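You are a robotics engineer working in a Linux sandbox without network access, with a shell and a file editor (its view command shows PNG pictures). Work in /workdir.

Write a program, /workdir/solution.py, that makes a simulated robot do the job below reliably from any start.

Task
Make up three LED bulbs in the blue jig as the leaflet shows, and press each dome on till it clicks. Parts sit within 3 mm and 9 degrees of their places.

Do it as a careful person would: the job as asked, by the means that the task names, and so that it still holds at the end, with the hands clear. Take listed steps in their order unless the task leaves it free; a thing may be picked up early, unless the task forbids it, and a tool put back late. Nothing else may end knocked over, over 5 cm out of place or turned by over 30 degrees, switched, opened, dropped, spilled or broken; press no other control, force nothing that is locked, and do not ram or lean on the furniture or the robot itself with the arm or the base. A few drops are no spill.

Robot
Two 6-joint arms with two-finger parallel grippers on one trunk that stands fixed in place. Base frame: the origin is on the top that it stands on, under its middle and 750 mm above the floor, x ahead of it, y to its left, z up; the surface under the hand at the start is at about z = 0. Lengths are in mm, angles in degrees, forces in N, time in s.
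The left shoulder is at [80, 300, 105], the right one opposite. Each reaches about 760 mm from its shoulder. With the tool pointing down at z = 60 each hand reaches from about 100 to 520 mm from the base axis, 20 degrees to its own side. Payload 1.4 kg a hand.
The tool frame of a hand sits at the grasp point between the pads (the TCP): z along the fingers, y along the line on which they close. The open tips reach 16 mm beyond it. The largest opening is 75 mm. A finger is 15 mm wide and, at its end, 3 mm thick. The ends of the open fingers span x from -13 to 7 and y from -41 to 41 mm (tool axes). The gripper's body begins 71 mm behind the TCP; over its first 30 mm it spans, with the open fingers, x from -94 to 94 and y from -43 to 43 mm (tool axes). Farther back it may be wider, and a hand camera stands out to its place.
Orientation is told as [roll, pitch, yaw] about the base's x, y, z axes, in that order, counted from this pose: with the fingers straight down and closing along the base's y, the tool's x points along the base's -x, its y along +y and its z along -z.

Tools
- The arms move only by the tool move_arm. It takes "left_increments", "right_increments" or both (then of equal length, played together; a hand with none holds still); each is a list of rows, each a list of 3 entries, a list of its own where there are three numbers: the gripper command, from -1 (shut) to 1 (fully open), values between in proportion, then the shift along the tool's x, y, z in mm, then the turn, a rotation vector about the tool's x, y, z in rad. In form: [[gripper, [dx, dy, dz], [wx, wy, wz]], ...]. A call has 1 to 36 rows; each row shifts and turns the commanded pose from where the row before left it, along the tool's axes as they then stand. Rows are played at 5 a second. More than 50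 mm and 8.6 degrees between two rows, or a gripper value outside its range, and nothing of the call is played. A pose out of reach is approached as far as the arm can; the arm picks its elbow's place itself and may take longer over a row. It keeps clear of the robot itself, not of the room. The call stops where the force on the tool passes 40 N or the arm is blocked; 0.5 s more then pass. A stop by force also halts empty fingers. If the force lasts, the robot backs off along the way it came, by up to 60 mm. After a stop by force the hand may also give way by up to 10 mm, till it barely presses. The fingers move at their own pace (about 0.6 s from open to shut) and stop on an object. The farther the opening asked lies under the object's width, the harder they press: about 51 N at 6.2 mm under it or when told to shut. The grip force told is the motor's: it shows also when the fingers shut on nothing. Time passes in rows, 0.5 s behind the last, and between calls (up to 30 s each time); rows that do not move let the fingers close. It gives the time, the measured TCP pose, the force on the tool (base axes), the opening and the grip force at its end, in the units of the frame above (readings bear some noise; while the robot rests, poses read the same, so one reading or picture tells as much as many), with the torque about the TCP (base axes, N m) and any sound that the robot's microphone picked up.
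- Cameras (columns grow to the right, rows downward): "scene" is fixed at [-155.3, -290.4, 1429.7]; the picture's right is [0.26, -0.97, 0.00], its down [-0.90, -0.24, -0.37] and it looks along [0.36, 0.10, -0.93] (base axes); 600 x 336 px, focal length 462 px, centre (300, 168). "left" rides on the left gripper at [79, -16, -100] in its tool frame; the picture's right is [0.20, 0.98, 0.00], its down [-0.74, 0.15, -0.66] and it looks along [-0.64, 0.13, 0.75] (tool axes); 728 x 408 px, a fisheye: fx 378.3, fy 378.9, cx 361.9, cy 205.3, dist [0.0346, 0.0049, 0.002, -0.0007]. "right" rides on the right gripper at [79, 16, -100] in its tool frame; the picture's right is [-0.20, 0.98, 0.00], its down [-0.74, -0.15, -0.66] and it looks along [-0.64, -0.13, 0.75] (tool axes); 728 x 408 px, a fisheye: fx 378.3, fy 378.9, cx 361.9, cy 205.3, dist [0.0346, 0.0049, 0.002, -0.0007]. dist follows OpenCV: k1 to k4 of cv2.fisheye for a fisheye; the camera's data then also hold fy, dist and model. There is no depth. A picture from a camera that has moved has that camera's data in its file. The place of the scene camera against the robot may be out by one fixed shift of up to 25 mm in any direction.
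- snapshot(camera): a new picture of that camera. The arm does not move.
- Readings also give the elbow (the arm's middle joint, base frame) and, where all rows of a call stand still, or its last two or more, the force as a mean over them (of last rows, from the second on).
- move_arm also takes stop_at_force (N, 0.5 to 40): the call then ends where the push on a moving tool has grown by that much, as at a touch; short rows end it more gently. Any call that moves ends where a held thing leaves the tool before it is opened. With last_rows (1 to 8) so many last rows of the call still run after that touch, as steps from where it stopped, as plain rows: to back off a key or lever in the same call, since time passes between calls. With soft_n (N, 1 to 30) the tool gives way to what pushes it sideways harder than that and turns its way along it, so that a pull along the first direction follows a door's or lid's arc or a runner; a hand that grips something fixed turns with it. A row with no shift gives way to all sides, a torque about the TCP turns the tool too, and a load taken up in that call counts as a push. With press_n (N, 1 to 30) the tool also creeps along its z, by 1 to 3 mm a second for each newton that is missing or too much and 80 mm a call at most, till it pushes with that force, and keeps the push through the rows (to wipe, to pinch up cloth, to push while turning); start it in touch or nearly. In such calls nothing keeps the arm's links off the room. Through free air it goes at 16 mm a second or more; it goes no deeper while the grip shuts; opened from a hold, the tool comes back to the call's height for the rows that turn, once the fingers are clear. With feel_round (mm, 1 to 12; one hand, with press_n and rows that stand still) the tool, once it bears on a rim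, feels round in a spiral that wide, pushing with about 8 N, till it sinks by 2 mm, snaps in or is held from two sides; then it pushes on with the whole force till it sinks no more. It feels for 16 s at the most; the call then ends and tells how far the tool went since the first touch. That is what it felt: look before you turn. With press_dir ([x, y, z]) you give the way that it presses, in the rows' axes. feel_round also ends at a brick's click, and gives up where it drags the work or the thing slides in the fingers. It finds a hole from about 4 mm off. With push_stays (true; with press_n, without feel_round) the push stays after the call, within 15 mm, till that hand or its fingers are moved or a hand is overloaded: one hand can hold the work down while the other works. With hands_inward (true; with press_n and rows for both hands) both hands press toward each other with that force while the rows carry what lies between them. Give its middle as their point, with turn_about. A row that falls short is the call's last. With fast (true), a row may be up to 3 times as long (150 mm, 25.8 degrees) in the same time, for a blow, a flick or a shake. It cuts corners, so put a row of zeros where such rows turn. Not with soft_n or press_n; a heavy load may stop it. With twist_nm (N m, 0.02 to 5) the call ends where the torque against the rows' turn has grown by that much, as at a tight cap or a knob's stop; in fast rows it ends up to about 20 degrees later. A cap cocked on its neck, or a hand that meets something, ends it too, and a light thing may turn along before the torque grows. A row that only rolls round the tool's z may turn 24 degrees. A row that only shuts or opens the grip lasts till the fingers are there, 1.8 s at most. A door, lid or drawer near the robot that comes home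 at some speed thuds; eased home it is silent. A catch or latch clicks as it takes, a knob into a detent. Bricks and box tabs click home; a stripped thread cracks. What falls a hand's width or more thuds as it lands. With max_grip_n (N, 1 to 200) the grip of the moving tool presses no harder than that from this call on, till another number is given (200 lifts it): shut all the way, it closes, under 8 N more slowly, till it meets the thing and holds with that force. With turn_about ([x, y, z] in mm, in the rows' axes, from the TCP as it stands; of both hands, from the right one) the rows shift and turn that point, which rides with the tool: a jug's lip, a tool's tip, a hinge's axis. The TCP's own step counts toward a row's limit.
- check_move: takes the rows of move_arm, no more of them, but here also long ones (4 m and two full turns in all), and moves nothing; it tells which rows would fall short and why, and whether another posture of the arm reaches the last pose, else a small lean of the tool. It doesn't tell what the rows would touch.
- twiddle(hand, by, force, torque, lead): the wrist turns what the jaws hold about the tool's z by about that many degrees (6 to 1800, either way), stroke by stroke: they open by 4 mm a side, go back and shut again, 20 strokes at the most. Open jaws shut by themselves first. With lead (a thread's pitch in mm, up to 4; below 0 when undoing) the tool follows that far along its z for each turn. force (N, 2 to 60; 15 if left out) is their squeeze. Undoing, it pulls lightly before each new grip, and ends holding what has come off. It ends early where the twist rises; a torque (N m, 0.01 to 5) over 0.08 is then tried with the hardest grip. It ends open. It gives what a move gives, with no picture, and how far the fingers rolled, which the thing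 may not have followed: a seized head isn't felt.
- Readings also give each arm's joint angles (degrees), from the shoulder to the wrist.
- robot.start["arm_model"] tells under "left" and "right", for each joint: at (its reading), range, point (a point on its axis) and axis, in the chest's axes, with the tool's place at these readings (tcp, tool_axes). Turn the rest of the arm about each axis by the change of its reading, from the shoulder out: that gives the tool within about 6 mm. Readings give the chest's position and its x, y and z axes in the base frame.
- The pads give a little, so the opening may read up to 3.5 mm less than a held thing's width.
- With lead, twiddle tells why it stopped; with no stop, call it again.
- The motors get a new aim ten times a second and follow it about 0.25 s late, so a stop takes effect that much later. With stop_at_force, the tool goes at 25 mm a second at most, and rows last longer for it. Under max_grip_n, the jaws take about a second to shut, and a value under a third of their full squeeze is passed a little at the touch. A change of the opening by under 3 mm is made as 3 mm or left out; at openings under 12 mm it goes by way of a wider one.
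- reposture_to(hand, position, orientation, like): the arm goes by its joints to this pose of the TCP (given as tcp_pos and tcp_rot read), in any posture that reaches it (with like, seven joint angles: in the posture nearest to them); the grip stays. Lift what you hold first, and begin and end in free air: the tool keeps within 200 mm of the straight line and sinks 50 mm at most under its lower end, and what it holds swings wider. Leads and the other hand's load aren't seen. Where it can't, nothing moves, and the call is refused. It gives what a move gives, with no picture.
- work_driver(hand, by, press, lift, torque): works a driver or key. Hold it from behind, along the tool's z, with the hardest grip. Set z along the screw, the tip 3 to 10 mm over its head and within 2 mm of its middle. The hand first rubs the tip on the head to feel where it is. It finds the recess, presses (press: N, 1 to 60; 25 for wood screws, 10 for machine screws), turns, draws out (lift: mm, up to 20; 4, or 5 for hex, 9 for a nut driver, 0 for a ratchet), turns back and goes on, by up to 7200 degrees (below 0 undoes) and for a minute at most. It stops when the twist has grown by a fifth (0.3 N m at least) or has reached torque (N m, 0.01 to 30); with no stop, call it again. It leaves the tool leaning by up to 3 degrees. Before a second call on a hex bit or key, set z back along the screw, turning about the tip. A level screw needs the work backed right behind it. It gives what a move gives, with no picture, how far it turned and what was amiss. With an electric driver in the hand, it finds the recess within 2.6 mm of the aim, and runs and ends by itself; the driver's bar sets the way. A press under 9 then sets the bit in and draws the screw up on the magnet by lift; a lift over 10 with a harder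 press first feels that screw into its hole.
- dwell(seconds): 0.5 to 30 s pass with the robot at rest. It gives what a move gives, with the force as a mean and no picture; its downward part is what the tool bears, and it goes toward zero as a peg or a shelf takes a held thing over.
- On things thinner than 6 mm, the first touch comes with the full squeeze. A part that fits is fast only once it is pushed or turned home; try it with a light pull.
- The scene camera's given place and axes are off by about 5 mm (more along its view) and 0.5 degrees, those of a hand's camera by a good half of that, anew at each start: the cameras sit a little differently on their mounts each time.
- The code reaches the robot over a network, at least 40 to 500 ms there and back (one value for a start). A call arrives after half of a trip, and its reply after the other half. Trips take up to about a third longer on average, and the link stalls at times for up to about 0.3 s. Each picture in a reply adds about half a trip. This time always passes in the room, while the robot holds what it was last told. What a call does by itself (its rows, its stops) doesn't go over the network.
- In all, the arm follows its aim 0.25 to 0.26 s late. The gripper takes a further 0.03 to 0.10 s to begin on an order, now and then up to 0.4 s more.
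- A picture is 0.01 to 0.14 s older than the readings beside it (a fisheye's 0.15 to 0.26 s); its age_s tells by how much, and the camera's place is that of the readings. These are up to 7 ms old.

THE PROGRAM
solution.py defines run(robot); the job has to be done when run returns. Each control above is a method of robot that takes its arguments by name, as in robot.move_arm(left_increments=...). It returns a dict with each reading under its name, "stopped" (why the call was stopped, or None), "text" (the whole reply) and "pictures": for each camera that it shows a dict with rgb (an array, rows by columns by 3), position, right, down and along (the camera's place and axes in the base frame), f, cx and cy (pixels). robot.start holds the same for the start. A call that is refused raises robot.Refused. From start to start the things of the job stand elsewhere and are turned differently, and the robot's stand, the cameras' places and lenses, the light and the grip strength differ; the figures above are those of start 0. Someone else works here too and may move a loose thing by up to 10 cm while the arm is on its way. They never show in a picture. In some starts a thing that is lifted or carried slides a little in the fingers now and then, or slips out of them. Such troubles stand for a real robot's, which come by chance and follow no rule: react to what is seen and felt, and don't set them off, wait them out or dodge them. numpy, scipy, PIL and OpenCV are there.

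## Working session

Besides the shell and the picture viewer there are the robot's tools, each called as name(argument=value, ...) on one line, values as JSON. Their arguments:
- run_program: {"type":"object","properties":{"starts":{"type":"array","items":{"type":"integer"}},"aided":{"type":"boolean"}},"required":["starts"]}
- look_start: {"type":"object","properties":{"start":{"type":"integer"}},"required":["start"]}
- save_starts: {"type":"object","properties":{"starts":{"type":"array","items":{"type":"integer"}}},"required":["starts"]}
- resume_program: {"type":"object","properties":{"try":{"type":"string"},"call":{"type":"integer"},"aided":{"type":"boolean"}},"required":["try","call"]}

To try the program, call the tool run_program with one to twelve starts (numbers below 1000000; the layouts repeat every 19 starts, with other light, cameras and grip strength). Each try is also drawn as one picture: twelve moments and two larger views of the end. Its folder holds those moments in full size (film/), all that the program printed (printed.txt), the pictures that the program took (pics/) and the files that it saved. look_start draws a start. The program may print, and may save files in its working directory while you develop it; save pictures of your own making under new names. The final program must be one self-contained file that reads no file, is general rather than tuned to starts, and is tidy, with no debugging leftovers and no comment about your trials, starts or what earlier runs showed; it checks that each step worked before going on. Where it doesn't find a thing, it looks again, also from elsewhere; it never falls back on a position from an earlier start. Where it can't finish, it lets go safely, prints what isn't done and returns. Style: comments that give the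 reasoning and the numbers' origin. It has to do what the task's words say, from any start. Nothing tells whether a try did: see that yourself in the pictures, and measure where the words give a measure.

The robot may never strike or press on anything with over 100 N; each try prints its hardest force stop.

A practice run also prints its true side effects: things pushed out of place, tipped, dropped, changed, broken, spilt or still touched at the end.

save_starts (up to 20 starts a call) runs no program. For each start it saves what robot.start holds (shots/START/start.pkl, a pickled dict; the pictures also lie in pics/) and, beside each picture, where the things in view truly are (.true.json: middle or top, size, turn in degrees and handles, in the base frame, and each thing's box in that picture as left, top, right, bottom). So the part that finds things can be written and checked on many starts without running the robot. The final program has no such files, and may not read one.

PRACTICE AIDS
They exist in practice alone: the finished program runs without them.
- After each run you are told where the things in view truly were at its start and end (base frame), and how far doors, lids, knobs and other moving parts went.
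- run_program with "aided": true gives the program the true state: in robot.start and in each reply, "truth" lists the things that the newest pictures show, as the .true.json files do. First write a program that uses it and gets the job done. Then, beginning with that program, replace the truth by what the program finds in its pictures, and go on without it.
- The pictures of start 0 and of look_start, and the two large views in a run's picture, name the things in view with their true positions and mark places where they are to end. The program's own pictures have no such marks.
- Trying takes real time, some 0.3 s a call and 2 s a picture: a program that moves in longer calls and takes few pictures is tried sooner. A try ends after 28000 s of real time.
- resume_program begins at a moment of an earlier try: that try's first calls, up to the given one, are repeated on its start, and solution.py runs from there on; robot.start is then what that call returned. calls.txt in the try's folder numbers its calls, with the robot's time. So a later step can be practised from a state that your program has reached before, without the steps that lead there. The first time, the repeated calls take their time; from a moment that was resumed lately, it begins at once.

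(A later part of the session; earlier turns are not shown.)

```bash
cd /workdir; ls runs | tail -3; grep -v "reach\|  press\|CHECKP" runs/028_start19/log.txt | cut -c1-170 | head -190
```

```text
027_start0
028_start1
028_start19
[52 v24] calibrated [ 1.7   0.61  0.39 -1.92 -3.16 -5.95 -0.16  3.5  -1.79  0.2  -1.2  -0.    1.54  1.91  1.97  0.05  0.14  0.11] [-2.35  0.34  1.14  4.2  -0.24  3.67  0.
[52 v24] found ho [484. 130.  46.] t1 0.91 ho [410. 233.  46.] t1 0.85 ho [212.   6.  45.] t0 0.77 dr [ 232. -110.   26.] t1 0.85 dr [233. 232.  26.] t0 0.80 dr [480.  14
[52 v24] pins -24.13 0.85
[52 v24] PLAN housing left 3.32 lean 30 h 56.0 [409.99 233.46  45.5 ] 1.04 -> [ 302.46 -104.14   40.  ] 0.0
[55 v25] take housing left 30 [409.99 233.46  45.5 ] 1.04 [-0.55  0.24  0.11  0.12  0.57 -0.  ] 0.76
[62 v25] gap 54.2 55.6 [-1.22  0.17 -0.81 -0.07  0.12 -0.36]
[65 v26] held [ 0.61  0.41 -0.52 -0.28  0.73  0.17] [0.92 0.85 0.22 0.35 0.37 0.84 0.4  0.29 0.14 0.29]
[65 v26]   nest [0.1 0.4] []
[67 v26]   push 0.0 [ 0.86 -1.1  15.93  0.02 -0.26  0.  ]
[68 v26]   push 0.0 [ 0.71 -0.47  8.52  0.08 -0.14  0.06]
[69 v26]   push 0.0 [ 1.4  -0.22  2.35  0.02 -0.26  0.1 ]
[70 v26]   push 0.0 [ 1.42 -0.83 -0.22 -0.54 -0.46  0.19]
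[74 v27] inspect housing 0.72 1.2 0.31
[74 v27] pins -63.01 1.0
[74 v27] pins -39.16 0.31
[74 v27] PLAN housing right 3.24 lean 20 h 56.0 [212.44   5.5   45.03] 0.16 -> [ 293.48 -294.09   40.  ] 0.0
[77 v28] take housing right 20 [212.44   5.5   45.03] 0.16 [ 0.47  0.14 -0.65  0.43 -0.25 -0.  ] 0.69
[81 v28] gap 54.2 55.6 [ 0.1  -0.63 -1.28 -0.18  0.    0.05]
[84 v29] held [ 0.01 -0.24 -0.88  0.25 -0.24 -0.09] [0.9  0.83 0.68 0.3  0.46 0.8  0.36 0.26 0.18 0.28]
[84 v29]   nest [-0.34  0.27] [0.87]
[86 v29]   push 0.0 [-0.07 -0.   14.92  0.06  0.03 -0.11]
[87 v29]   push 0.0 [ 0.4  -0.13  6.02 -0.02  0.03  0.06]
[88 v29]   push 0.0 [ 0.35 -0.23 -1.15 -0.02 -0.17 -0.04]
[89 v29]   push 0.0 [ 0.8  -0.13 -1.36 -0.09 -0.47  0.22]
[93 v30] inspect housing 0.83 1.09 0.2
[93 v30] pins -63.01 1.0
[93 v30] PLAN housing left 5.93 lean 30 h 56.0 [484.47 130.13  45.58] 1.49 -> [389.98 -53.29  12.  ] 0.0
[96 v31] take housing left 30 [484.47 130.13  45.58] 1.49 [-0.91  0.76  0.4  -0.04  1.19 -0.  ] 0.79
[100 v31] gap 54.2 55.6 [-0.54  0.7  -1.47 -0.08  0.21  0.1 ]
[103 v32] held [-0.86 -0.71  0.1   0.58 -0.57 -0.33] [0.91 0.84 0.83 0.35 0.5  0.82 0.43 0.32 0.21 0.26]
[109 v33] spot housing [391.19 -54.88  44.47] [391. -55.  45.] t0 0.68 [400. -62.  31.] t65 0.54
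[114 v35] confirm housing 0.82 [390.45 -54.32  45.17] 0.74
[114 v35] pins -72.2 0.57
[114 v35] PLAN housing right 1.16 lean 20 h 56.0 [390.45 -54.32  45.17] 0.74 -> [ 298.05 -199.1    40.  ] 0.0
[116 v36] take housing right 20 [390.45 -54.32  45.17] 0.74 [ 0.02  0.51 -0.62  0.49  0.27  0.  ] 0.79
[120 v36] gap 53.8 55.6 [-0.18 -1.    0.9  -0.16 -0.04  0.05]
[123 v37] held [ 0.33  0.21 -0.09 -0.02  0.17  0.01] [0.93 0.84 0.3  0.25 0.48 0.84 0.37 0.29 0.2  0.32]
[123 v37]   nest [-0.3   0.07] [0.86]
[125 v37]   push 0.0 [-0.53  0.02 16.44 -0.03 -0.01  0.08]
[126 v37]   push 0.0 [ 1.01 -0.33 10.21 -0.08 -0.13  0.05]
[127 v37]   push 0.0 [ 1.27 -0.33  4.24 -0.02 -0.32  0.05]
[128 v37]   push 0.0 [ 1.12 -0.47 -0.79  0.19 -0.36  0.03]
[132 v38] inspect housing 0.74 0.9 0.18
[132 v38] PLAN driver board left 7.23 lean 30 h 18.0 [233.11 232.23  25.8 ] 0.64 -> [ 302.46 -104.14   80.  ] 0.0
[135 v39] take driver board left 30 [233.11 232.23  25.8 ] 0.64 [ 0.23 -0.78 -0.14 -0.19  0.36  0.  ] 0.73
[140 v39] gap 9.0 9.6 [ 0.1  -0.77 -0.6  -0.15 -0.06 -0.27]
[143 v40] held [ 0.41  0.05  0.23 -0.2  -2.28  0.11] [0.94 0.86 0.86 0.86 0.85 0.85 0.59 0.28 0.44 0.29]
[143 v40]   nest [ 0.97 -0.71] [0.72]
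[145 v40]   push 0.0 [-0.39  0.24 23.19  0.31  0.24  0.05]
[146 v40]   push 0.0 [-0.57  0.47 13.67  0.36  0.16 -0.  ]
[147 v40]   push 0.0 [-0.34 -0.19  4.97  0.23  0.19  0.15]
[148 v40]   push 0.0 [-0.29 -0.82 -0.25 -0.38 -0.34  0.08]
[152 v41] inspect driver board 0.65 1.08 0.29
[152 v41] PLAN driver board right 9.11 lean 30 h 18.0 [ 232.06 -110.19   25.88] 1.47 -> [ 298.05 -199.1    80.  ] 0.0
[155 v42] take driver board right 30 [ 232.06 -110.19   25.88] 1.47 [ 0.62 -0.02 -0.54 -1.26 -1.27 -0.03] 0.78
[159 v42] gap 9.0 9.6 [ 0.26 -0.53 -0.6  -0.39  0.03  0.11]
[162 v43] held [-0.53 -0.2   0.11  0.28 -1.49 -0.15] [0.95 0.87 0.87 0.87 0.31 0.47 0.28 0.29 0.39 0.3 ]
[162 v43]   nest [0.5  0.43] [0.66]
[164 v43]   push 0.0 [ 0.63  0.46 25.7   0.17 -0.09 -0.01]
[165 v43]   push 0.0 [ 0.72  0.25 20.13 -0.06 -0.35  0.19]
[166 v43]   push 0.0 [ 1.06 -0.09 13.37 -0.04 -0.22  0.04]
[167 v43]   push 0.0 [ 1.56  0.69  6.7  -0.01 -0.44  0.19]
[168 v43]   push 0.0 [ 2.15 -0.22 -0.15  0.02 -0.31 -0.06]
[169 v43]   push 0.0 [ 2.24 -0.01 -0.52  0.33 -0.47 -0.07]
[173 v44] inspect driver board 0.65 0.68 0.27
[173 v44] PLAN driver board right 2.89 lean 30 h 18.0 [479.92  13.73  25.71] 1.02 -> [ 293.48 -294.09   80.  ] 0.0
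[175 v45] take driver board right 30 [479.92  13.73  25.71] 1.02 [ 0.34  0.37 -0.19  0.8  -0.9   0.02] 0.67
[180 v45] gap 9.0 9.6 [ 0.21 -0.28 -0.56 -0.13  0.14  0.08]
[183 v46] held [-0.7  -0.13 -0.17  0.25 -0.95 -0.14] [0.78 0.73 0.73 0.4  0.23 0.54 0.17 0.14 0.2  0.25]
[183 v46]   nest [0.58 0.17] [0.67]
[185 v46]   push 0.0 [-0.9  -0.5  23.27  0.18  0.11  0.08]
[186 v46]   push 0.0 [ 0.3   0.21 15.43 -0.03  0.    0.09]
[187 v46]   push 0.0 [-0.89  0.47  6.92  0.16  0.01  0.18]
[188 v46]   push 0.0 [ 0.3   0.57 -0.21  0.14 -0.1  -0.02]
[189 v46]   push 0.0 [ 2.01  0.55 -0.92  0.16 -0.49  0.09]
[193 v47] inspect driver board 0.51 0.66 2.1
[193 v47] PLAN lamp plate right 1.27 lean 10 h 9.3 [ 270.82 -558.37   26.2 ] 1.55 -> [ 293.48 -294.09   93.  ] 0.0
[195 v48] take lamp plate right 10 [ 270.82 -558.37   26.2 ] 1.55 [ 0.04 -0.12 -0.22  1.09  0.49 -0.01] 0.78
[199 v48] gap 16.8 18.0 [-0.25  0.78 -0.18  0.18  0.14  0.19]
[202 v49] held [-0.33  0.14 -0.49  0.07 -2.01 -0.01] [0.82 0.74 0.75 0.74 0.48 0.3  0.46 0.18 0.19 0.2 ]
[202 v49]   nest [0.3  0.08] [0.77]
[204 v49]   push 0.0 [-1.01 -0.28 12.99  0.06  0.14  0.04]
[205 v49]   push 0.0 [-0.53 -0.63  4.98 -0.03  0.13  0.12]
[206 v49]   push 0.0 [-0.56 -0.03  0.07  0.06 -0.16  0.04]
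[210 v50] inspect lamp plate 0.65 1.85 0.16
[210 v50] PLAN lamp plate right 1.29 lean 10 h 9.3 [ 274.55 -483.63   25.77] 1.17 -> [ 298.05 -199.1    93.  ] 0.0
[212 v51] take lamp plate right 10 [ 274.55 -483.63   25.77] 1.17 [-0.32  0.03  0.37  0.43  0.91 -0.01] 0.72
[216 v51] gap 17.2 18.0 [-0.23 -0.71  0.66  0.16  0.04 -0.16]
[219 v52] held [ 0.41  0.01  0.23 -0.14  2.98  0.03] [0.81 0.75 0.54 0.75 0.75 0.75 0.76 0.17 0.19 0.18]
[219 v52]   nest [ 0.07 -0.1 ] [0.71]
[221 v52]   push 0.0 [-0.17  0.12 12.03  0.18  0.14 -0.15]
[222 v52]   push 0.0 [-0.03  0.01  6.06 -0.02 -0.09 -0.01]
[223 v52]   push 0.0 [ 1.15  1.02  0.05  0.13 -0.35  0.08]
[224 v52]   push 0.0 [ 1.08  1.29 -0.8   0.34 -0.69  0.08]
[228 v53] inspect lamp plate 0.59 1.67 0.42
[228 v53] PLAN lamp plate right 1.76 lean 10 h 9.3 [ 278.11 -408.55   25.8 ] 1.7 -> [ 302.46 -104.14   93.  ] 0.0
[230 v54] take lamp plate right 10 [ 278.11 -408.55   25.8 ] 1.7 [-0.59  0.36  0.28  0.81  0.92 -0.  ] 0.74
[234 v54] gap 16.0 18.0 [ 0.54  0.3   1.    0.04 -0.1   0.06]
[237 v55] held [ 2.11  0.06  3.51 -0.08  1.38  0.01] [0.23 0.39 0.2  0.39 0.68 0.67 0.7  0.67 0.67 0.67]
[237 v55]   nest [0.66 0.07] [0.66]
[239 v55]   push 0.0 [ 0.25  0.36 10.02 -0.06 -0.25  0.07]
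[240 v55]   push 0.0 [ 2.74  2.83  6.46  0.65 -0.81 -0.01]
[241 v55]   push 0.0 [ 2.81  2.83  5.35  0.94 -1.22 -0.03]
[242 v55]   push 1.5 [ 2.97  1.48  4.04  0.82 -1.35  0.03]
[243 v55]   push 2.5 [ 2.96  1.38  4.04  0.83 -1.34  0.13]
[244 v55]   push 4.0 [ 2.6   1.05  3.73  0.75 -1.42  0.01]
[246 v56] held [-0.51  0.01 -0.49  0.09 -3.46 -0.02] [0.87 0.79 0.79 0.79 0.79 0.78 0.43 0.18 0.22 0.21]
[246 v56]   nest [-0.61 -0.14] [0.63]
[248 v56]   push 0.0 [ 0.09 -0.34 13.7   0.07 -0.04 -0.07]
[249 v56]   push 0.0 [ 1.41  0.66  7.29  0.09 -0.31  0.2 ]
[250 v56]   push 0.0 [ 4.23  2.32  4.86  0.73 -1.08 -0.02]
[251 v56]   push 1.5 [ 3.93  1.43  4.21  0.75 -1.21  0.06]
[252 v56]   push 2.5 [ 3.78  1.13  4.06  0.75 -1.35  0.05]
[253 v56]   push 4.0 [ 2.9   1.38  3.99  0.67 -1.29  0.05]
[255 v57] held [-0.74 -0.01  0.07  0.18 -3.04 -0.02] [0.88 0.78 0.77 0.79 0.77 0.77 0.55 0.22 0.19 0.19]
[255 v57]   nest [ 0.02 -0.05] [0.69]
[257 v57]   push 0.0 [ 1.29 -0.02 12.87 -0.02 -0.05 -0.1 ]
[258 v57]   push 0.0 [ 2.88  0.41  6.04  0.21 -0.25  0.  ]
[259 v57]   push 0.0 [ 3.98  1.21  3.83  0.73 -1.01  0.08]
[260 v57]   push 1.5 [ 3.34  0.55  3.53  0.79 -1.23 -0.03]
[261 v57]   push 2.5 [ 2.87  0.2   3.72  0.66 -1.08  0.17]
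[262 v57]   push 4.0 [ 2.18 -0.25  3.75  0.52 -1.08  0.16]
[263 v57] PRINT Setback: the lamp plate did not go in
[266 v58] held [-1.7  -0.13  0.96  0.28 -6.08  0.01] [0.77 0.81 0.81 0.82 0.6  0.81 0.5  0.28 0.25 0.18]
[272 v59] spot lamp plate [ 278.2  -408.37   25.58] [ 278. -409.   26.] t0 0.75 [ 270. -400.   29.] t154 0.61
[276 v61] confirm lamp plate 0.83 [ 278.41 -408.68   25.94] 0.61
[276 v61] PLAN lamp plate right 3.3 lean 10 h 9.3 [ 278.41 -408.68   25.94] 0.61 -> [ 302.46 -104.14   93.  ] 0.0
[278 v62] take lamp plate right 10 [ 278.41 -408.68   25.94] 0.61 [ 0.32  0.13 -0.35 -0.03  0.21  0.  ] 0.73
[283 v62] gap 16.8 18.0 [ 0.02 -0.08  0.23 -0.03  0.06  0.23]
[286 v63] held [ 0.56  0.09 -0.12 -0.21  0.19  0.04] [0.8  0.73 0.72 0.74 0.73 0.72 0.74 0.18 0.29 0.37]
[286 v63]   nest [ 0.19 -0.18] [0.69]
[288 v63]   push 0.0 [-1.08 -0.62 11.48 -0.28  0.08 -0.17]
[289 v63]   push 0.0 [ 3.1   2.51  6.29  0.28 -0.8   0.03]
[290 v63]   push 0.0 [ 2.62  3.53  4.05  0.98 -1.12  0.07]
[291 v63]   push 1.5 [ 1.51  3.47  3.88  1.29 -1.13  0.13]
[292 v63]   push 2.5 [-0.19 -0.24 -0.04  0.26 -0.27  0.13]
[296 v64] inspect lamp plate 0.58 0.59 0.69
[296 v64] PLAN dome right 1.03 lean 20 h 16.0 [ 328.35 -639.67   36.64] 2.77 -> [ 293.48 -294.09  100.  ] 0.0
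[298 v65] take dome right 20 [ 328.35 -639.67   36.64] 2.77 [ 0.03 -0.32 -0.86 -0.58  0.44 -0.03] 0.65
[302 v65] gap 55.0 56.4 [ 0.12  0.05 -0.56  0.02  0.02  0.09]
[305 v66] held [-0.44  0.14  0.62 -0.03  0.08  0.01] [0.71 0.65 0.51 0.64 0.26 0.29 0.64 0.27 0.16 0.28]
[305 v66]   nest [0.21 0.04] [0.7]
[307 v66]   push 0.0 [ 0.26  0.18  4.42 -0.01 -0.18 -0.06]
[308 v66]   push 0.0 [ 1.66  1.24  0.29  0.12 -1.17  0.28]
[314 v66] KEY heard snap
[319 v67] inspect dome 0.64 0.43 0.52
[319 v67] PLAN dome right 1.24 lean 20 h 16.0 [ 402.46 -556.56   36.36] 2.49 -> [ 298.05 -199.1   100.  ] 0.0
[321 v68] take dome right 20 [ 402.46 -556.56   36.36] 2.49 [ 0.14  0.43 -0.35  0.02 -0.07  0.  ] 0.69
[325 v68] gap 55.4 56.4 [ 0.89  0.31  0.75  0.06 -0.04  0.2 ]
[328 v69] held [-1.04  0.23  0.49 -0.04  0.04  0.02] [0.72 0.67 0.45 0.67 0.17 0.28 0.19 0.17 0.07 0.16]
[328 v69]   nest [ 0.3  -0.39] [0.65]
[330 v69]   push 0.0 [ 0.67  0.    4.44 -0.1  -0.32  0.18]
[331 v69]   push 0.0 [ 1.44  0.86  0.59  0.31 -0.65  0.05]
[337 v69] KEY heard snap
[342 v70] inspect dome 0.74 1.16 1.51
[342 v70] PLAN dome right 4.85 lean 20 h 16.0 [ 412.43 -234.8    35.87] 2.17 -> [ 302.46 -104.14  100.  ] 0.0
[344 v71] take dome right 20 [ 412.43 -234.8    35.87] 2.17 [ 0.07 -0.2  -0.33  0.3  -0.13  0.01] 0.65
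[348 v71] gap 55.8 56.4 [ 1.17  0.01  0.48  0.09 -0.2  -0.15]
[351 v72] held [-0.47  0.21  0.02 -0.06  0.08  0.02] [0.73 0.71 0.41 0.71 0.28 0.33 0.24 0.15 0.17 0.19]
[351 v72]   nest [0.73 0.28] [0.66]
[353 v72]   push 0.0 [ 0.35  0.31  5.81  0.01 -0.18 -0.03]
[354 v72]   push 0.0 [ 1.79 -0.17  1.18 -0.12 -0.73  0.08]
[359 v72] KEY heard snap
[364 v73] inspect dome 0.82 0.5 0.4
```

```bash
cd /workdir; ls -l --time-style=full-iso runs/028_*/{solution.py,log.txt,film.png} | awk '{print $7,$9}'; grep "CHECKP" runs/028_start1/log.txt | awk '{printf "%s ", $4"/"$6"/"$8}'; echo; grep -v "reach\|  press\|CHECKP\|nest\|pins\|gap" runs/028_start1/log.txt | awk '/push/{if(($4+0)>0||n>=3)print; n++; next}{n=0; print}' | sed 's/\] \[0\.[0-9 .]*\]$/]/' | cut -c1-150 | head -150
```

```text
00:00:00.000000000 runs/028_start1/film.png
03:05:05.737255136 runs/028_start1/log.txt
02:30:25.992107490 runs/028_start1/solution.py
00:00:00.000000000 runs/028_start19/film.png
02:48:36.329218974 runs/028_start19/log.txt
02:30:25.947230833 runs/028_start19/solution.py
52/59/108.7 132/92/None 169/107/None 190/116/None 210/119/None 231/129/None 250/130/None 270/131/None 289/133/None 304/142/None 340/148/None 406/152/None 425/153/None 490/157/None 512/158/None 581/162/None 607/163/None 
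[52 v24] calibrated [-0.32  0.33  0.74  1.22  0.7  -0.51  0.09 -2.58  0.25  0.16 -0.72  0.   -2.87  1.61 -8.69 -0.41  0.04  0.18] [ 1.61  1.12  0.72  
[52 v24] found ho [450. 194.  46.] t1 0.91 ho [227. 148.  45.] t0 0.56 dr [352. 231.  26.] t0 0.85 dr [337. -64.  26.] t0 0.85 la [ 252. -377.   26.] 
[54 v25] spot driver board [259.54 -91.44  22.  ]
[56 v26] spot driver board [334.54 -91.44  22.  ]
[59 v27] spot driver board [259.54 -16.44  22.  ]
[62 v28] spot driver board [184.54 -91.44  22.  ]
[64 v29] spot driver board [ 259.54 -166.44   22.  ]
[67 v30] spot driver board [ 230.05 -146.71   22.  ]
[69 v31] spot driver board [229.04 -36.72  22.  ]
[71 v32] spot driver board [ 340.05 -145.7    22.  ]
[74 v33] spot driver board [339.03 -35.7   22.  ]
[76 v34] spot driver board [119.04 -37.73  22.  ]
[79 v35] spot driver board [ 120.06 -147.73   22.  ]
[81 v36] spot driver board [ 231.06 -256.71   22.  ]
[83 v37] spot driver board [228.02  73.28  22.  ]
[86 v38] spot driver board [ 341.06 -255.7    22.  ]
[88 v39] spot driver board [338.02  74.29  22.  ]
[90 v40] spot driver board [ 450.04 -144.69   22.  ]
[93 v41] spot driver board [449.03 -34.69  22.  ]
[95 v42] spot driver board [ 121.07 -257.72   22.  ]
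[97 v43] spot driver board [118.03  72.26  22.  ]
[99 v44] spot driver board [ 451.05 -254.68   22.  ]
[101 v45] spot driver board [448.01  75.3   22.  ]
[104 v46] spot driver board [ 232.08 -366.7    22.  ]
[106 v47] spot driver board [227.01 183.27  22.  ] [148. 269.  26.] t0 0.80
[110 v49] confirm driver board 0.75 [147.68 270.4   25.1 ] 3.98
[110 v49] PLAN housing left 3.38 lean 20 h 56.0 [449.78 194.25  45.56] 1.44 -> [258.68   3.72  40.  ] 0.0
[113 v50] take housing left 20 [449.78 194.25  45.56] 1.44 [-0.94 -0.16 -0.03 -0.49  1.37  0.  ] 0.77
[123 v51] held [-0.47  0.49 -0.41 -0.15 -0.14  0.05]
[128 v51]   push 0.0 [ 1.39 -0.14  0.16 -0.26 -0.36  0.14]
[132 v52] inspect housing 0.83 1.07 0.35
[132 v52] PLAN housing left 2.04 lean 20 h 56.0 [227.47 148.07  45.25] 0.69 -> [259.51 -91.43  40.  ] 0.0
[134 v53] take housing left 20 [227.47 148.07  45.25] 0.69 [-1.63  0.94 -0.14  0.67  0.14  0.  ] 0.0
[139 v55] confirm housing 0.0 [226.11 143.12  45.98] 3.48
[139 v55] PRINT Setback: the housing is not where it was
[143 v56] spot housing [227.47 148.07  22.  ] [189. 195.  31.] t73 0.91
[148 v58] confirm housing 0.92 [188.45 195.02  31.57] 73.71
[148 v58] PLAN housing left 2.4 lean 80 h 11.0 [330.71 408.08  19.36] 73.11 -> [176.34 -61.49  23.19] 74.0
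[150 v59] take housing left 80 [330.71 408.08  19.36] 73.11 [-0.05 -0.36  0.29  0.03  0.05 -0.13] 0.8
[157 v60] held [-0.74 -0.17 -1.06  0.01  0.6  -0.04]
[164 v61] spot housing [184.47 -92.12  32.71] [187. -97.  31.] t72 0.89
[169 v63] confirm housing 0.88 [187.07 -97.2   31.39] 73.57
[169 v63] PLAN housing left 16.79 lean 60 h 56.0 [188.45 195.02  31.57] 73.71 -> [ 185.47 -192.13   12.  ] 0.0
[172 v64] take housing left 60 [188.45 195.02  31.57] 73.71 [ 0.29 -0.6   0.58 -1.04 -0.88 -0.49] 1.08
[179 v65] held [-0.13  1.08  1.74 -0.4  -0.72  0.7 ] [1.04 0.99 0.5  0.58 0.99 0.99 0.99 0.17 0.13 0.49]
[185 v66] spot housing [ 186.09 -194.04   46.96] [ 187. -195.   46.] t0 0.93 [ 194. -240.   45.] t4 0.59 [ 223. -165.   31.] t66 0.87
[190 v68] confirm housing 0.78 [ 185.63 -194.29   44.7 ] 0.51
[192 v69] PLAN housing right 2.32 lean 10 h 56.0 [ 185.63 -194.29   44.7 ] 0.51 -> [259.51 -91.43  40.  ] 0.0
[194 v70] take housing right 10 [ 185.63 -194.29   44.7 ] 0.51 [-0.18  0.17 -0.17  0.32  0.4  -0.  ] 0.72
[201 v71] held [-0.45  0.18 -0.32 -0.04 -0.3   0.01]
[206 v71]   push 0.0 [ 0.49  0.38 -0.2   0.23 -0.38 -0.06]
[210 v72] inspect housing 0.7 0.39 0.17
[210 v72] PLAN housing right 13.45 lean 50 h 56.0 [187.07 -97.2   31.39] 73.57 -> [ 345.46 -190.65   12.  ] 0.0
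[212 v73] take housing right 50 [187.07 -97.2   31.39] 73.57 [ 0.1  -0.24  0.15  0.1   0.05  0.07] 0.89
[220 v74] held [ 0.58  0.16  0.08 -0.04  0.77  0.04] [1.03 0.94 0.41 0.33 0.95 0.74 0.93 0.08 0.22 0.16]
[226 v75] spot housing [ 347.09 -189.45   45.58] [ 348. -189.   45.] t1 0.80
[231 v77] confirm housing 0.78 [ 346.95 -189.45   44.89] 0.63
[231 v77] PLAN housing right 4.24 lean 20 h 56.0 [ 346.95 -189.45   44.89] 0.63 -> [ 260.44 -186.62   40.  ] 0.0
[234 v78] take housing right 20 [ 346.95 -189.45   44.89] 0.63 [ 0.29  0.43 -0.62  0.54  0.05  0.  ] 0.69
[241 v79] held [ 0.23  0.12 -0.03  0.    0.39 -0.  ]
[246 v79]   push 0.0 [ 1.14  1.13 -0.4   0.13 -0.29  0.23]
[250 v80] inspect housing 0.72 0.72 0.49
[250 v80] PLAN driver board left 3.44 lean 20 h 18.0 [352.21 230.62  25.64] 0.32 -> [258.68   3.72  80.  ] 0.0
[253 v81] take driver board left 20 [352.21 230.62  25.64] 0.32 [ 0.39 -0.05 -0.41 -0.4  -1.78 -0.01] 0.84
[260 v82] held [ 0.2   0.32  0.3  -0.13 -0.49  0.05]
[265 v82]   push 0.0 [-0.09 -0.51  5.42 -0.04 -0.01 -0.14]
[266 v82]   push 0.0 [ 0.95 -1.6  -0.34 -0.46 -0.27 -0.05]
[270 v83] inspect driver board 0.69 0.69 0.73
[270 v83] PLAN driver board left 10.19 lean 30 h 18.0 [336.63 -63.67  25.52] 0.06 -> [259.51 -91.43  80.  ] 0.0
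[272 v84] take driver board left 30 [336.63 -63.67  25.52] 0.06 [-0.18 -0.11 -0.16 -1.6   0.55  0.  ] 0.79
[279 v85] held [-0.79  0.15 -0.12 -0.23 -0.65  0.13]
[284 v85]   push 0.0 [ 0.77 -0.28  0.13 -0.29  0.13  0.05]
[285 v85]   push 0.0 [ 0.69 -0.15 -0.19 -0.48 -0.13 -0.  ]
[289 v86] inspect driver board 0.55 1.59 0.13
[289 v86] PLAN driver board left 33.78 lean -20 h 18.0 [147.68 270.4   25.1 ] 3.98 -> [384.08 -40.29  12.  ] 0.0
[291 v87] take driver board left -20 [147.68 270.4   25.1 ] 3.98 [ 0.41 -2.   -0.46 -1.24  0.43  0.04] 0.7
[298 v88] held [ -0.29   0.52   0.38  -0.08 -11.47  -0.04]
[304 v89] spot driver board [384.02 -40.29  27.04]
[306 v90] spot driver board [384.02 -40.29  22.  ]
[308 v91] spot driver board [459.02 -40.29  22.  ]
[311 v92] spot driver board [384.02  34.71  22.  ]
[313 v93] spot driver board [309.02 -40.29  22.  ]
[315 v94] spot driver board [ 384.02 -115.29   22.  ] [384. -40.  26.] t1 0.58
[320 v96] confirm driver board 0.77 [383.7  -40.29  25.7 ] 0.17
[320 v96] PLAN driver board right 4.78 lean 10 h 18.0 [383.7  -40.29  25.7 ] 0.17 -> [ 260.44 -186.62   80.  ] 0.0
[323 v97] take driver board right 10 [383.7  -40.29  25.7 ] 0.17 [ 0.15  0.16 -0.32  0.04  0.43  0.  ] 0.7
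[331 v98] held [-0.2  -0.03  0.07  0.11 -1.02 -0.02]
[336 v98]   push 0.0 [ 0.84  0.06 -0.34  0.23 -0.35 -0.01]
[340 v99] inspect driver board 0.59 0.14 0.39
[340 v99] PLAN lamp plate right 1.58 lean 20 h 9.3 [ 252.74 -451.92   26.09] 1.23 -> [259.51 -91.43  93.  ] 0.0
[342 v100] take lamp plate right 20 [ 252.74 -451.92   26.09] 1.23 [-0.04 -0.04 -0.07  0.75 -0.09  0.  ] 0.7
[349 v101] held [ 0.57 -0.17  0.31  0.11 -1.02 -0.04]
[354 v101]   push 1.5 [ 4.81  2.    5.25  0.88 -1.75  0.  ]
[355 v101]   push 2.5 [ 4.52  2.38  4.3   0.89 -1.49 -0.14]
[356 v101]   push 4.0 [ 4.17  1.92  3.86  1.03 -1.35 -0.07]
[358 v102] held [-0.19  0.18 -0.55  0.05 -2.96 -0.02]
[363 v102]   push 1.5 [ 4.12  2.07  4.04  0.91 -1.24 -0.21]
[364 v102]   push 2.5 [ 3.89  2.21  4.01  1.03 -1.37 -0.  ]
[365 v102]   push 4.0 [ 4.14  1.81  4.04  1.02 -1.5   0.07]
[367 v103] held [-0.47 -0.08  0.1   0.1  -3.17 -0.03]
[372 v103]   push 1.5 [ 4.38  1.71  4.05  1.03 -1.23  0.04]
[373 v103]   push 2.5 [ 4.38  1.86  3.97  0.89 -1.23  0.01]
[374 v103]   push 4.0 [ 4.14  1.44  3.83  1.16 -1.38  0.04]
[375 v103] PRINT Setback: the lamp plate did not go in
[378 v104] held [-0.17  0.21 -0.15  0.14 -2.41 -0.03]
[384 v105] spot lamp plate [ 253.06 -451.79   26.45] [ 254. -452.   26.] t0 0.77
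[388 v107] confirm lamp plate 0.79 [ 253.69 -451.83   25.99] 0.07
[388 v107] PLAN lamp plate right 2.41 lean 10 h 9.3 [ 253.69 -451.83   25.99] 0.07 -> [ 260.44 -186.62   93.  ] 0.0
[390 v108] take lamp plate right 10 [ 253.69 -451.83   25.99] 0.07 [ 0.1  -0.28 -0.32 -0.02 -0.09 -0.  ] 0.76
[397 v109] held [ 0.47 -0.06 -0.27  0.07 -0.28 -0.01]
[402 v109]   push 1.5 [-1.32 -0.05  0.41  0.15 -0.14 -0.07]
[406 v110] inspect lamp plate 0.62 0.78 0.64
[406 v110] PLAN lamp plate right 3.08 lean 20 h 9.3 [ 252.08 -376.9    26.01] 1.14 -> [258.68   3.72  93.  ] 0.0
[408 v111] take lamp plate right 20 [ 252.08 -376.9    26.01] 1.14 [-0.19  0.19  0.23  0.67  0.09  0.  ] 0.68
[415 v112] held [ 0.18 -0.08  0.55  0.11 -0.95 -0.04]
[420 v112]   push 1.5 [ 2.13  2.3   3.97  0.98 -1.26  0.16]
[421 v112]   push 2.5 [-0.98  0.11 -0.1   0.41 -0.32  0.21]
[425 v113] inspect lamp plate 0.56 1.15 2.45
[425 v113] PLAN lamp plate right 3.58 lean 20 h 9.3 [ 251.45 -301.84   26.01] 0.53 -> [259.51 -91.43  93.  ] 0.0
[427 v114] take lamp plate right 20 [ 251.45 -301.84   26.01] 0.53 [-0.23 -0.02  0.24  0.16 -0.17  0.  ] 0.67
[434 v115] held [ 0.2   0.   -0.06 -0.11 -0.11  0.04]
[439 v115]   push 1.5 [ 4.24  3.4   4.06  1.35 -1.46 -0.24]
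[440 v115]   push 2.5 [ 4.12  3.56  3.61  1.53 -1.42 -0.17]
[441 v115]   push 4.0 [ 3.3   4.38  3.45  1.6  -1.3   0.05]
[443 v116] held [-0.06  0.05 -0.24 -0.07 -1.78  0.02]
[448 v116]   push 1.5 [ 3.98  4.86  3.73  1.77 -1.28 -0.03]
[449 v116]   push 2.5 [ 4.28  4.63  3.56  1.68 -1.3  -0.15]
[450 v116]   push 4.0 [ 4.35  4.22  3.41  1.66 -1.72 -0.17]
[452 v117] held [-0.22  0.    0.03 -0.12 -1.14  0.04]
[457 v117]   push 1.5 [ 3.9   4.75  3.78  1.61 -1.34 -0.13]
[458 v117]   push 2.5 [ 4.2   4.62  3.61  1.51 -1.35 -0.05]
[459 v117]   push 4.0 [ 4.09  4.65  3.59  1.6  -1.32 -0.03]
[460 v117] PRINT Setback: the lamp plate did not go in
[463 v118] held [-0.22  0.15  0.16 -0.03 -0.78  0.01]
[469 v119] spot lamp plate [ 251.2  -301.46   25.84] [ 251. -301.   27.] t0 0.74
[473 v121] confirm lamp plate 0.81 [ 251.19 -300.91   25.96] 0.79
[473 v121] PLAN lamp plate right 4.82 lean 20 h 9.3 [ 251.19 -300.91   25.96] 0.79 -> [259.51 -91.43  93.  ] 0.0
[475 v122] take lamp plate right 20 [ 251.19 -300.91   25.96] 0.79 [-0.06 -0.13 -0.04  0.5   0.14  0.01] 0.69
[482 v123] held [ 0.36  0.07 -0.13  0.12 -0.52 -0.04]
[490 v124] inspect lamp plate 0.56 0.65 0.84
[490 v124] PLAN dome right 1.32 lean 20 h 16.0 [ 334.99 -525.07   35.54] 2.84 -> [ 260.44 -186.62  100.  ] 0.0
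[492 v125] take dome right 20 [ 334.99 -525.07   35.54] 2.84 [-0.34 -0.13 -0.03 -0.76  0.61 -0.03] 0.6
[499 v126] held [ 0.03  0.11  1.33  0.04  0.02 -0.01]
[507 v126] KEY heard snap
[512 v127] inspect dome 0.74 1.23 0.31
[512 v127] PLAN dome right 1.38 lean 20 h 16.0 [ 335.67 -336.18   35.53] 1.45 -> [258.68   3.72 100.  ] 0.0
[514 v128] take dome right 20 [ 335.67 -336.18   35.53] 1.45 [-0.57  0.03  0.05 -0.64  0.16 -0.01] 0.61
[521 v129] held [-0.26 -0.24  0.63  0.03  0.09 -0.01]
[527 v129]   push 1.5 [ 4.09  4.42  4.65  1.47 -1.43 -0.01]
[528 v129]   push 2.5 [ 4.16  3.73  4.48  1.49 -1.54  0.16]
```

```bash
cd /workdir; ls; wc -l src/*; cat dev/build.sh
```

```text
dev
old
pics
runs
shots
solution.py
src
start0
v
  174 src/a_geometry.py
  175 src/b_camera.py
  183 src/c_calibrate.py
  185 src/d_shapes.py
  229 src/e_find.py
  144 src/f_arm.py
  203 src/g_plan.py
  171 src/h_job.py
  309 src/i_work.py
 1773 total
#!/bin/bash
# build.sh: final file; build.sh dev: with hooks; build.sh RUN CALL: with hooks, resuming at a checkpoint
cd /workdir
if [ -z "$1" ]; then cat src/*.py | grep -v '^ *\(note\|checkpoint\)(' > solution.py
else cat src/*.py dev/hooks.py > solution.py
  if [ -n "$2" ]; then echo "RESUME=('$1',$2)" >> solution.py; fi
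  if [ -n "$3" ]; then cat $3 >> solution.py; fi
fi
python3 -c "import ast;ast.parse(open('/workdir/solution.py').read())"; wc -l solution.py
```

```bash
cd /workdir; cat src/f_arm.py
```

```text
# ------------------------------------------------------------------ motion
# Friction holds each joint till its command leads by about half a degree, and then it slips by as much. A command
# that trembles from row to row by a little more than that keeps the joints sliding: they follow its mean, and a
# chamfer can guide a part. When the tremor fades they come to rest within about 0.1 degrees.

TREMOR = np.array([0.38, 1.05, -1.05, 0.75, 0.6, 0.6])      # degrees; the signs make it nearly cancel at the fingertips
GEAR_PLAY = np.array([0.15, 0.02, 0.03, 0.04, 0.04, 0.04])  # degrees by which a link trails its motor
STIFFNESS = np.array([80.0, 80, 80, 10, 10, 10])            # N m per rad, from pressing the shut fingers on the board
FULL_GAP = 75.0
PINCH = np.array([1.5, 0.0, 9.0])  # the spot on the pads that meets a part's axis (tool axes)


class Mishap(Exception):
    """A step did not go as planned; the job looks again and tries anew."""


class Arm:
    """Moves one arm in true coordinates: calibration, friction and gear play are allowed for here."""

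    def __init__(self, robot, hand):
        self.robot, self.hand = robot, hand
        self.calibration, self.correction = Calibration(hand, robot.start), pose()
        # The robot takes only steps, so its command is known only by reckoning; `doubt` is how little that is trusted.
        self.q = self.command = joints_for(hand, read_pose(robot.start, hand))
        self.doubt, self.play = 0.8, np.zeros(6)
        self.opening, self.held, self.partner, self.clicked = FULL_GAP, None, None, False
        self.read(robot.start)

    def read(self, reply):
        q = joints_for(self.hand, read_pose(reply, self.hand))
        q = self.q if q is None else q
        self.play = np.clip(self.play - (q - self.q), -GEAR_PLAY, GEAR_PLAY)
        self.q, self.gap = q, reply[self.hand + "_finger_gap"]
        self.listen(reply)

    def listen(self, reply):
        self.clicked |= any(word in str(reply.get("heard", "")) for word in ("snap", "click"))

    def tool_at(self, q):
        return self.correction @ self.calibration.tool(q)

    @property
    def tool(self):
        return self.tool_at(self.q + self.play)

    def slopes(self, q, point):
        """How a point that rides on the tool moves with each joint, in mm per degree."""
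        return np.array([apply(self.tool_at(q + 0.01 * e), point) - apply(self.tool_at(q), point) for e in np.eye(6)]).T / 0.01

    def joints(self, T):
        """Joint angles for a pose; if the wrist would come to its stops, the fingertips still get there."""
        q = self.calibration.joints(inverse(self.correction) @ T)
        if joint_room(q) >= 1.5:
            return q
        q = np.clip(self.command if q is None else q, JOINT_RANGE[:, 0] + 1.5, JOINT_RANGE[:, 1] - 1.5)
        for _ in range(5):
            short = apply(T, PINCH) - apply(self.tool_at(q), PINCH)
            q = q + np.r_[np.clip(np.linalg.solve(self.slopes(q, PINCH)[:, :3], short), -8, 8), 0, 0, 0]
        if joint_room(q) < -1 or np.linalg.norm(short) > 1:
            raise Mishap("out of reach")
        return q

    def send(self, commands, **options):
        """Plays commanded joint angles, one a row."""
        rows, at = [], forward(self.hand, self.command)
        commands = np.clip(commands, JOINT_RANGE[:, 0], JOINT_RANGE[:, 1])
        for q in commands:
            goal = forward(self.hand, q)
            distance, degrees = apart(at, goal)
            parts = int(max(distance / 48, degrees / 8.3)) + 1
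            for T in [blend(at, goal, k / parts) for k in range(1, parts + 1)]:
                step, at = inverse(at) @ T, T
                rows.append([2 * self.opening / FULL_GAP - 1, step[:3, 3].tolist(), rotvec(step[:3, :3]).tolist()])
        for first in range(0, len(rows), 36):
            try:
                reply = self.robot.move_arm(**{self.hand + "_increments": rows[first:first + 36]}, **options)
                self.read(reply)
                trouble = reply["stopped"] or next((key for key in reply if "out of reach" in key), None)
            except self.robot.Refused as refusal:
                trouble = str(refusal)
            if trouble:  # the command then lies somewhere within friction's reach of the readings
                self.command, self.doubt = self.q, 1.0
                raise Mishap(trouble)
        self.command = commands[-1]

    def ease(self, poses, pace=3.0, vigour=1.0, touching=False):
        """Straight through these tool poses at about `pace` mm a row, trembling."""
        path, at = [], self.tool_at(self.command)
        for T in poses:
            distance, degrees = apart(at, T)
            count = int(max(distance, 2 * degrees) / pace) + 1
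            path, at = path + [self.joints(blend(at, T, k / count)) for k in range(1, count + 1)], T
        sizes = np.r_[np.full(len(path), vigour), np.linspace(vigour, 0.3, 6)[1:], 0]
        self.send(np.array(path + path[-1:] * 6) + np.outer(sizes * (-1) ** np.arange(len(sizes)), TREMOR))
        self.play = np.zeros(6)
        if not touching:  # in free air the joints have come to rest on the true command
            self.command = self.command + self.doubt * np.clip(self.q - self.command, -1.5 * self.doubt, 1.5 * self.doubt)
            self.doubt = max(0.6 * self.doubt, 0.4)

    def reach(self, T, within, tries=4):
        """Eases the fingertips to their place at T, again and more briskly till they are `within` so many mm; returns the miss."""
        for k in range(tries):
            self.ease([T], pace=5.0, vigour=1 + 0.15 * k)
            miss = np.linalg.norm(apply(self.tool, PINCH) - apply(T, PINCH))
            note("    reach", nudge_from(T, self.tool), miss, self.command - self.q)
            if miss < within:
                break
        return miss

    def press(self, force, point):
        """Presses straight down at a point on the tool: each joint is led by what its share of the load bends it."""
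        levers = -np.degrees(self.slopes(self.q, point)[2]) / 1000
        self.send(np.linspace(self.command, self.q + np.degrees(force * levers / STIFFNESS), 4)[[1, 2, 3, 3]])

    def swing(self, stations, pace=35.0):
        """Through these joint angles by even turns of all joints, starting and ending gently."""
        self.correction, self.doubt = pose(), max(self.doubt, 0.6)
        stations = np.array([self.command] + list(stations))
        poses = [forward(self.hand, q) for q in stations]
        lengths = [max(apart(A, B)[0], 5 * apart(A, B)[1], 5 * abs(b - a).max(), 1e-3)
                   for A, B, a, b in zip(poses, poses[1:], stations, stations[1:])]
        along = np.r_[0, np.cumsum(lengths)]
        speeds = np.r_[0.3, 0.7, np.ones(int(along[-1] / pace)), 0.7, 0.3, 0]
        self.send(np.array([np.interp(np.cumsum(speeds) / speeds.sum() * along[-1], along, q) for q in stations.T]).T)

    def grip(self, opening, force=200.0):
        """Opens or shuts. Moving fingers shake loose a joint that is about to slip, so all are first put at ease."""
        self.send([self.q])
        self.opening = opening
        self.send([self.command] * 2, max_grip_n=force)

    def look(self, board_grain=None):
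        reply = self.robot.snapshot(camera=self.hand)
        picture = reply["pictures"][self.hand]
        self.listen(reply)
        # The camera's given place is a second reading of the joints, with noise of its own.
        again = joints_for(self.hand, camera_pose(picture) @ inverse(self.calibration.given_mount))
        view = View(picture, self.calibration, (self.q if again is None else (self.q + again) / 2) + self.play, self.gap)
        if board_grain is not None:
            localise(view, board_grain)
            self.correction = view.T @ inverse(self.calibration.tool(self.q + self.play) @ self.calibration.mount)
        return view
```

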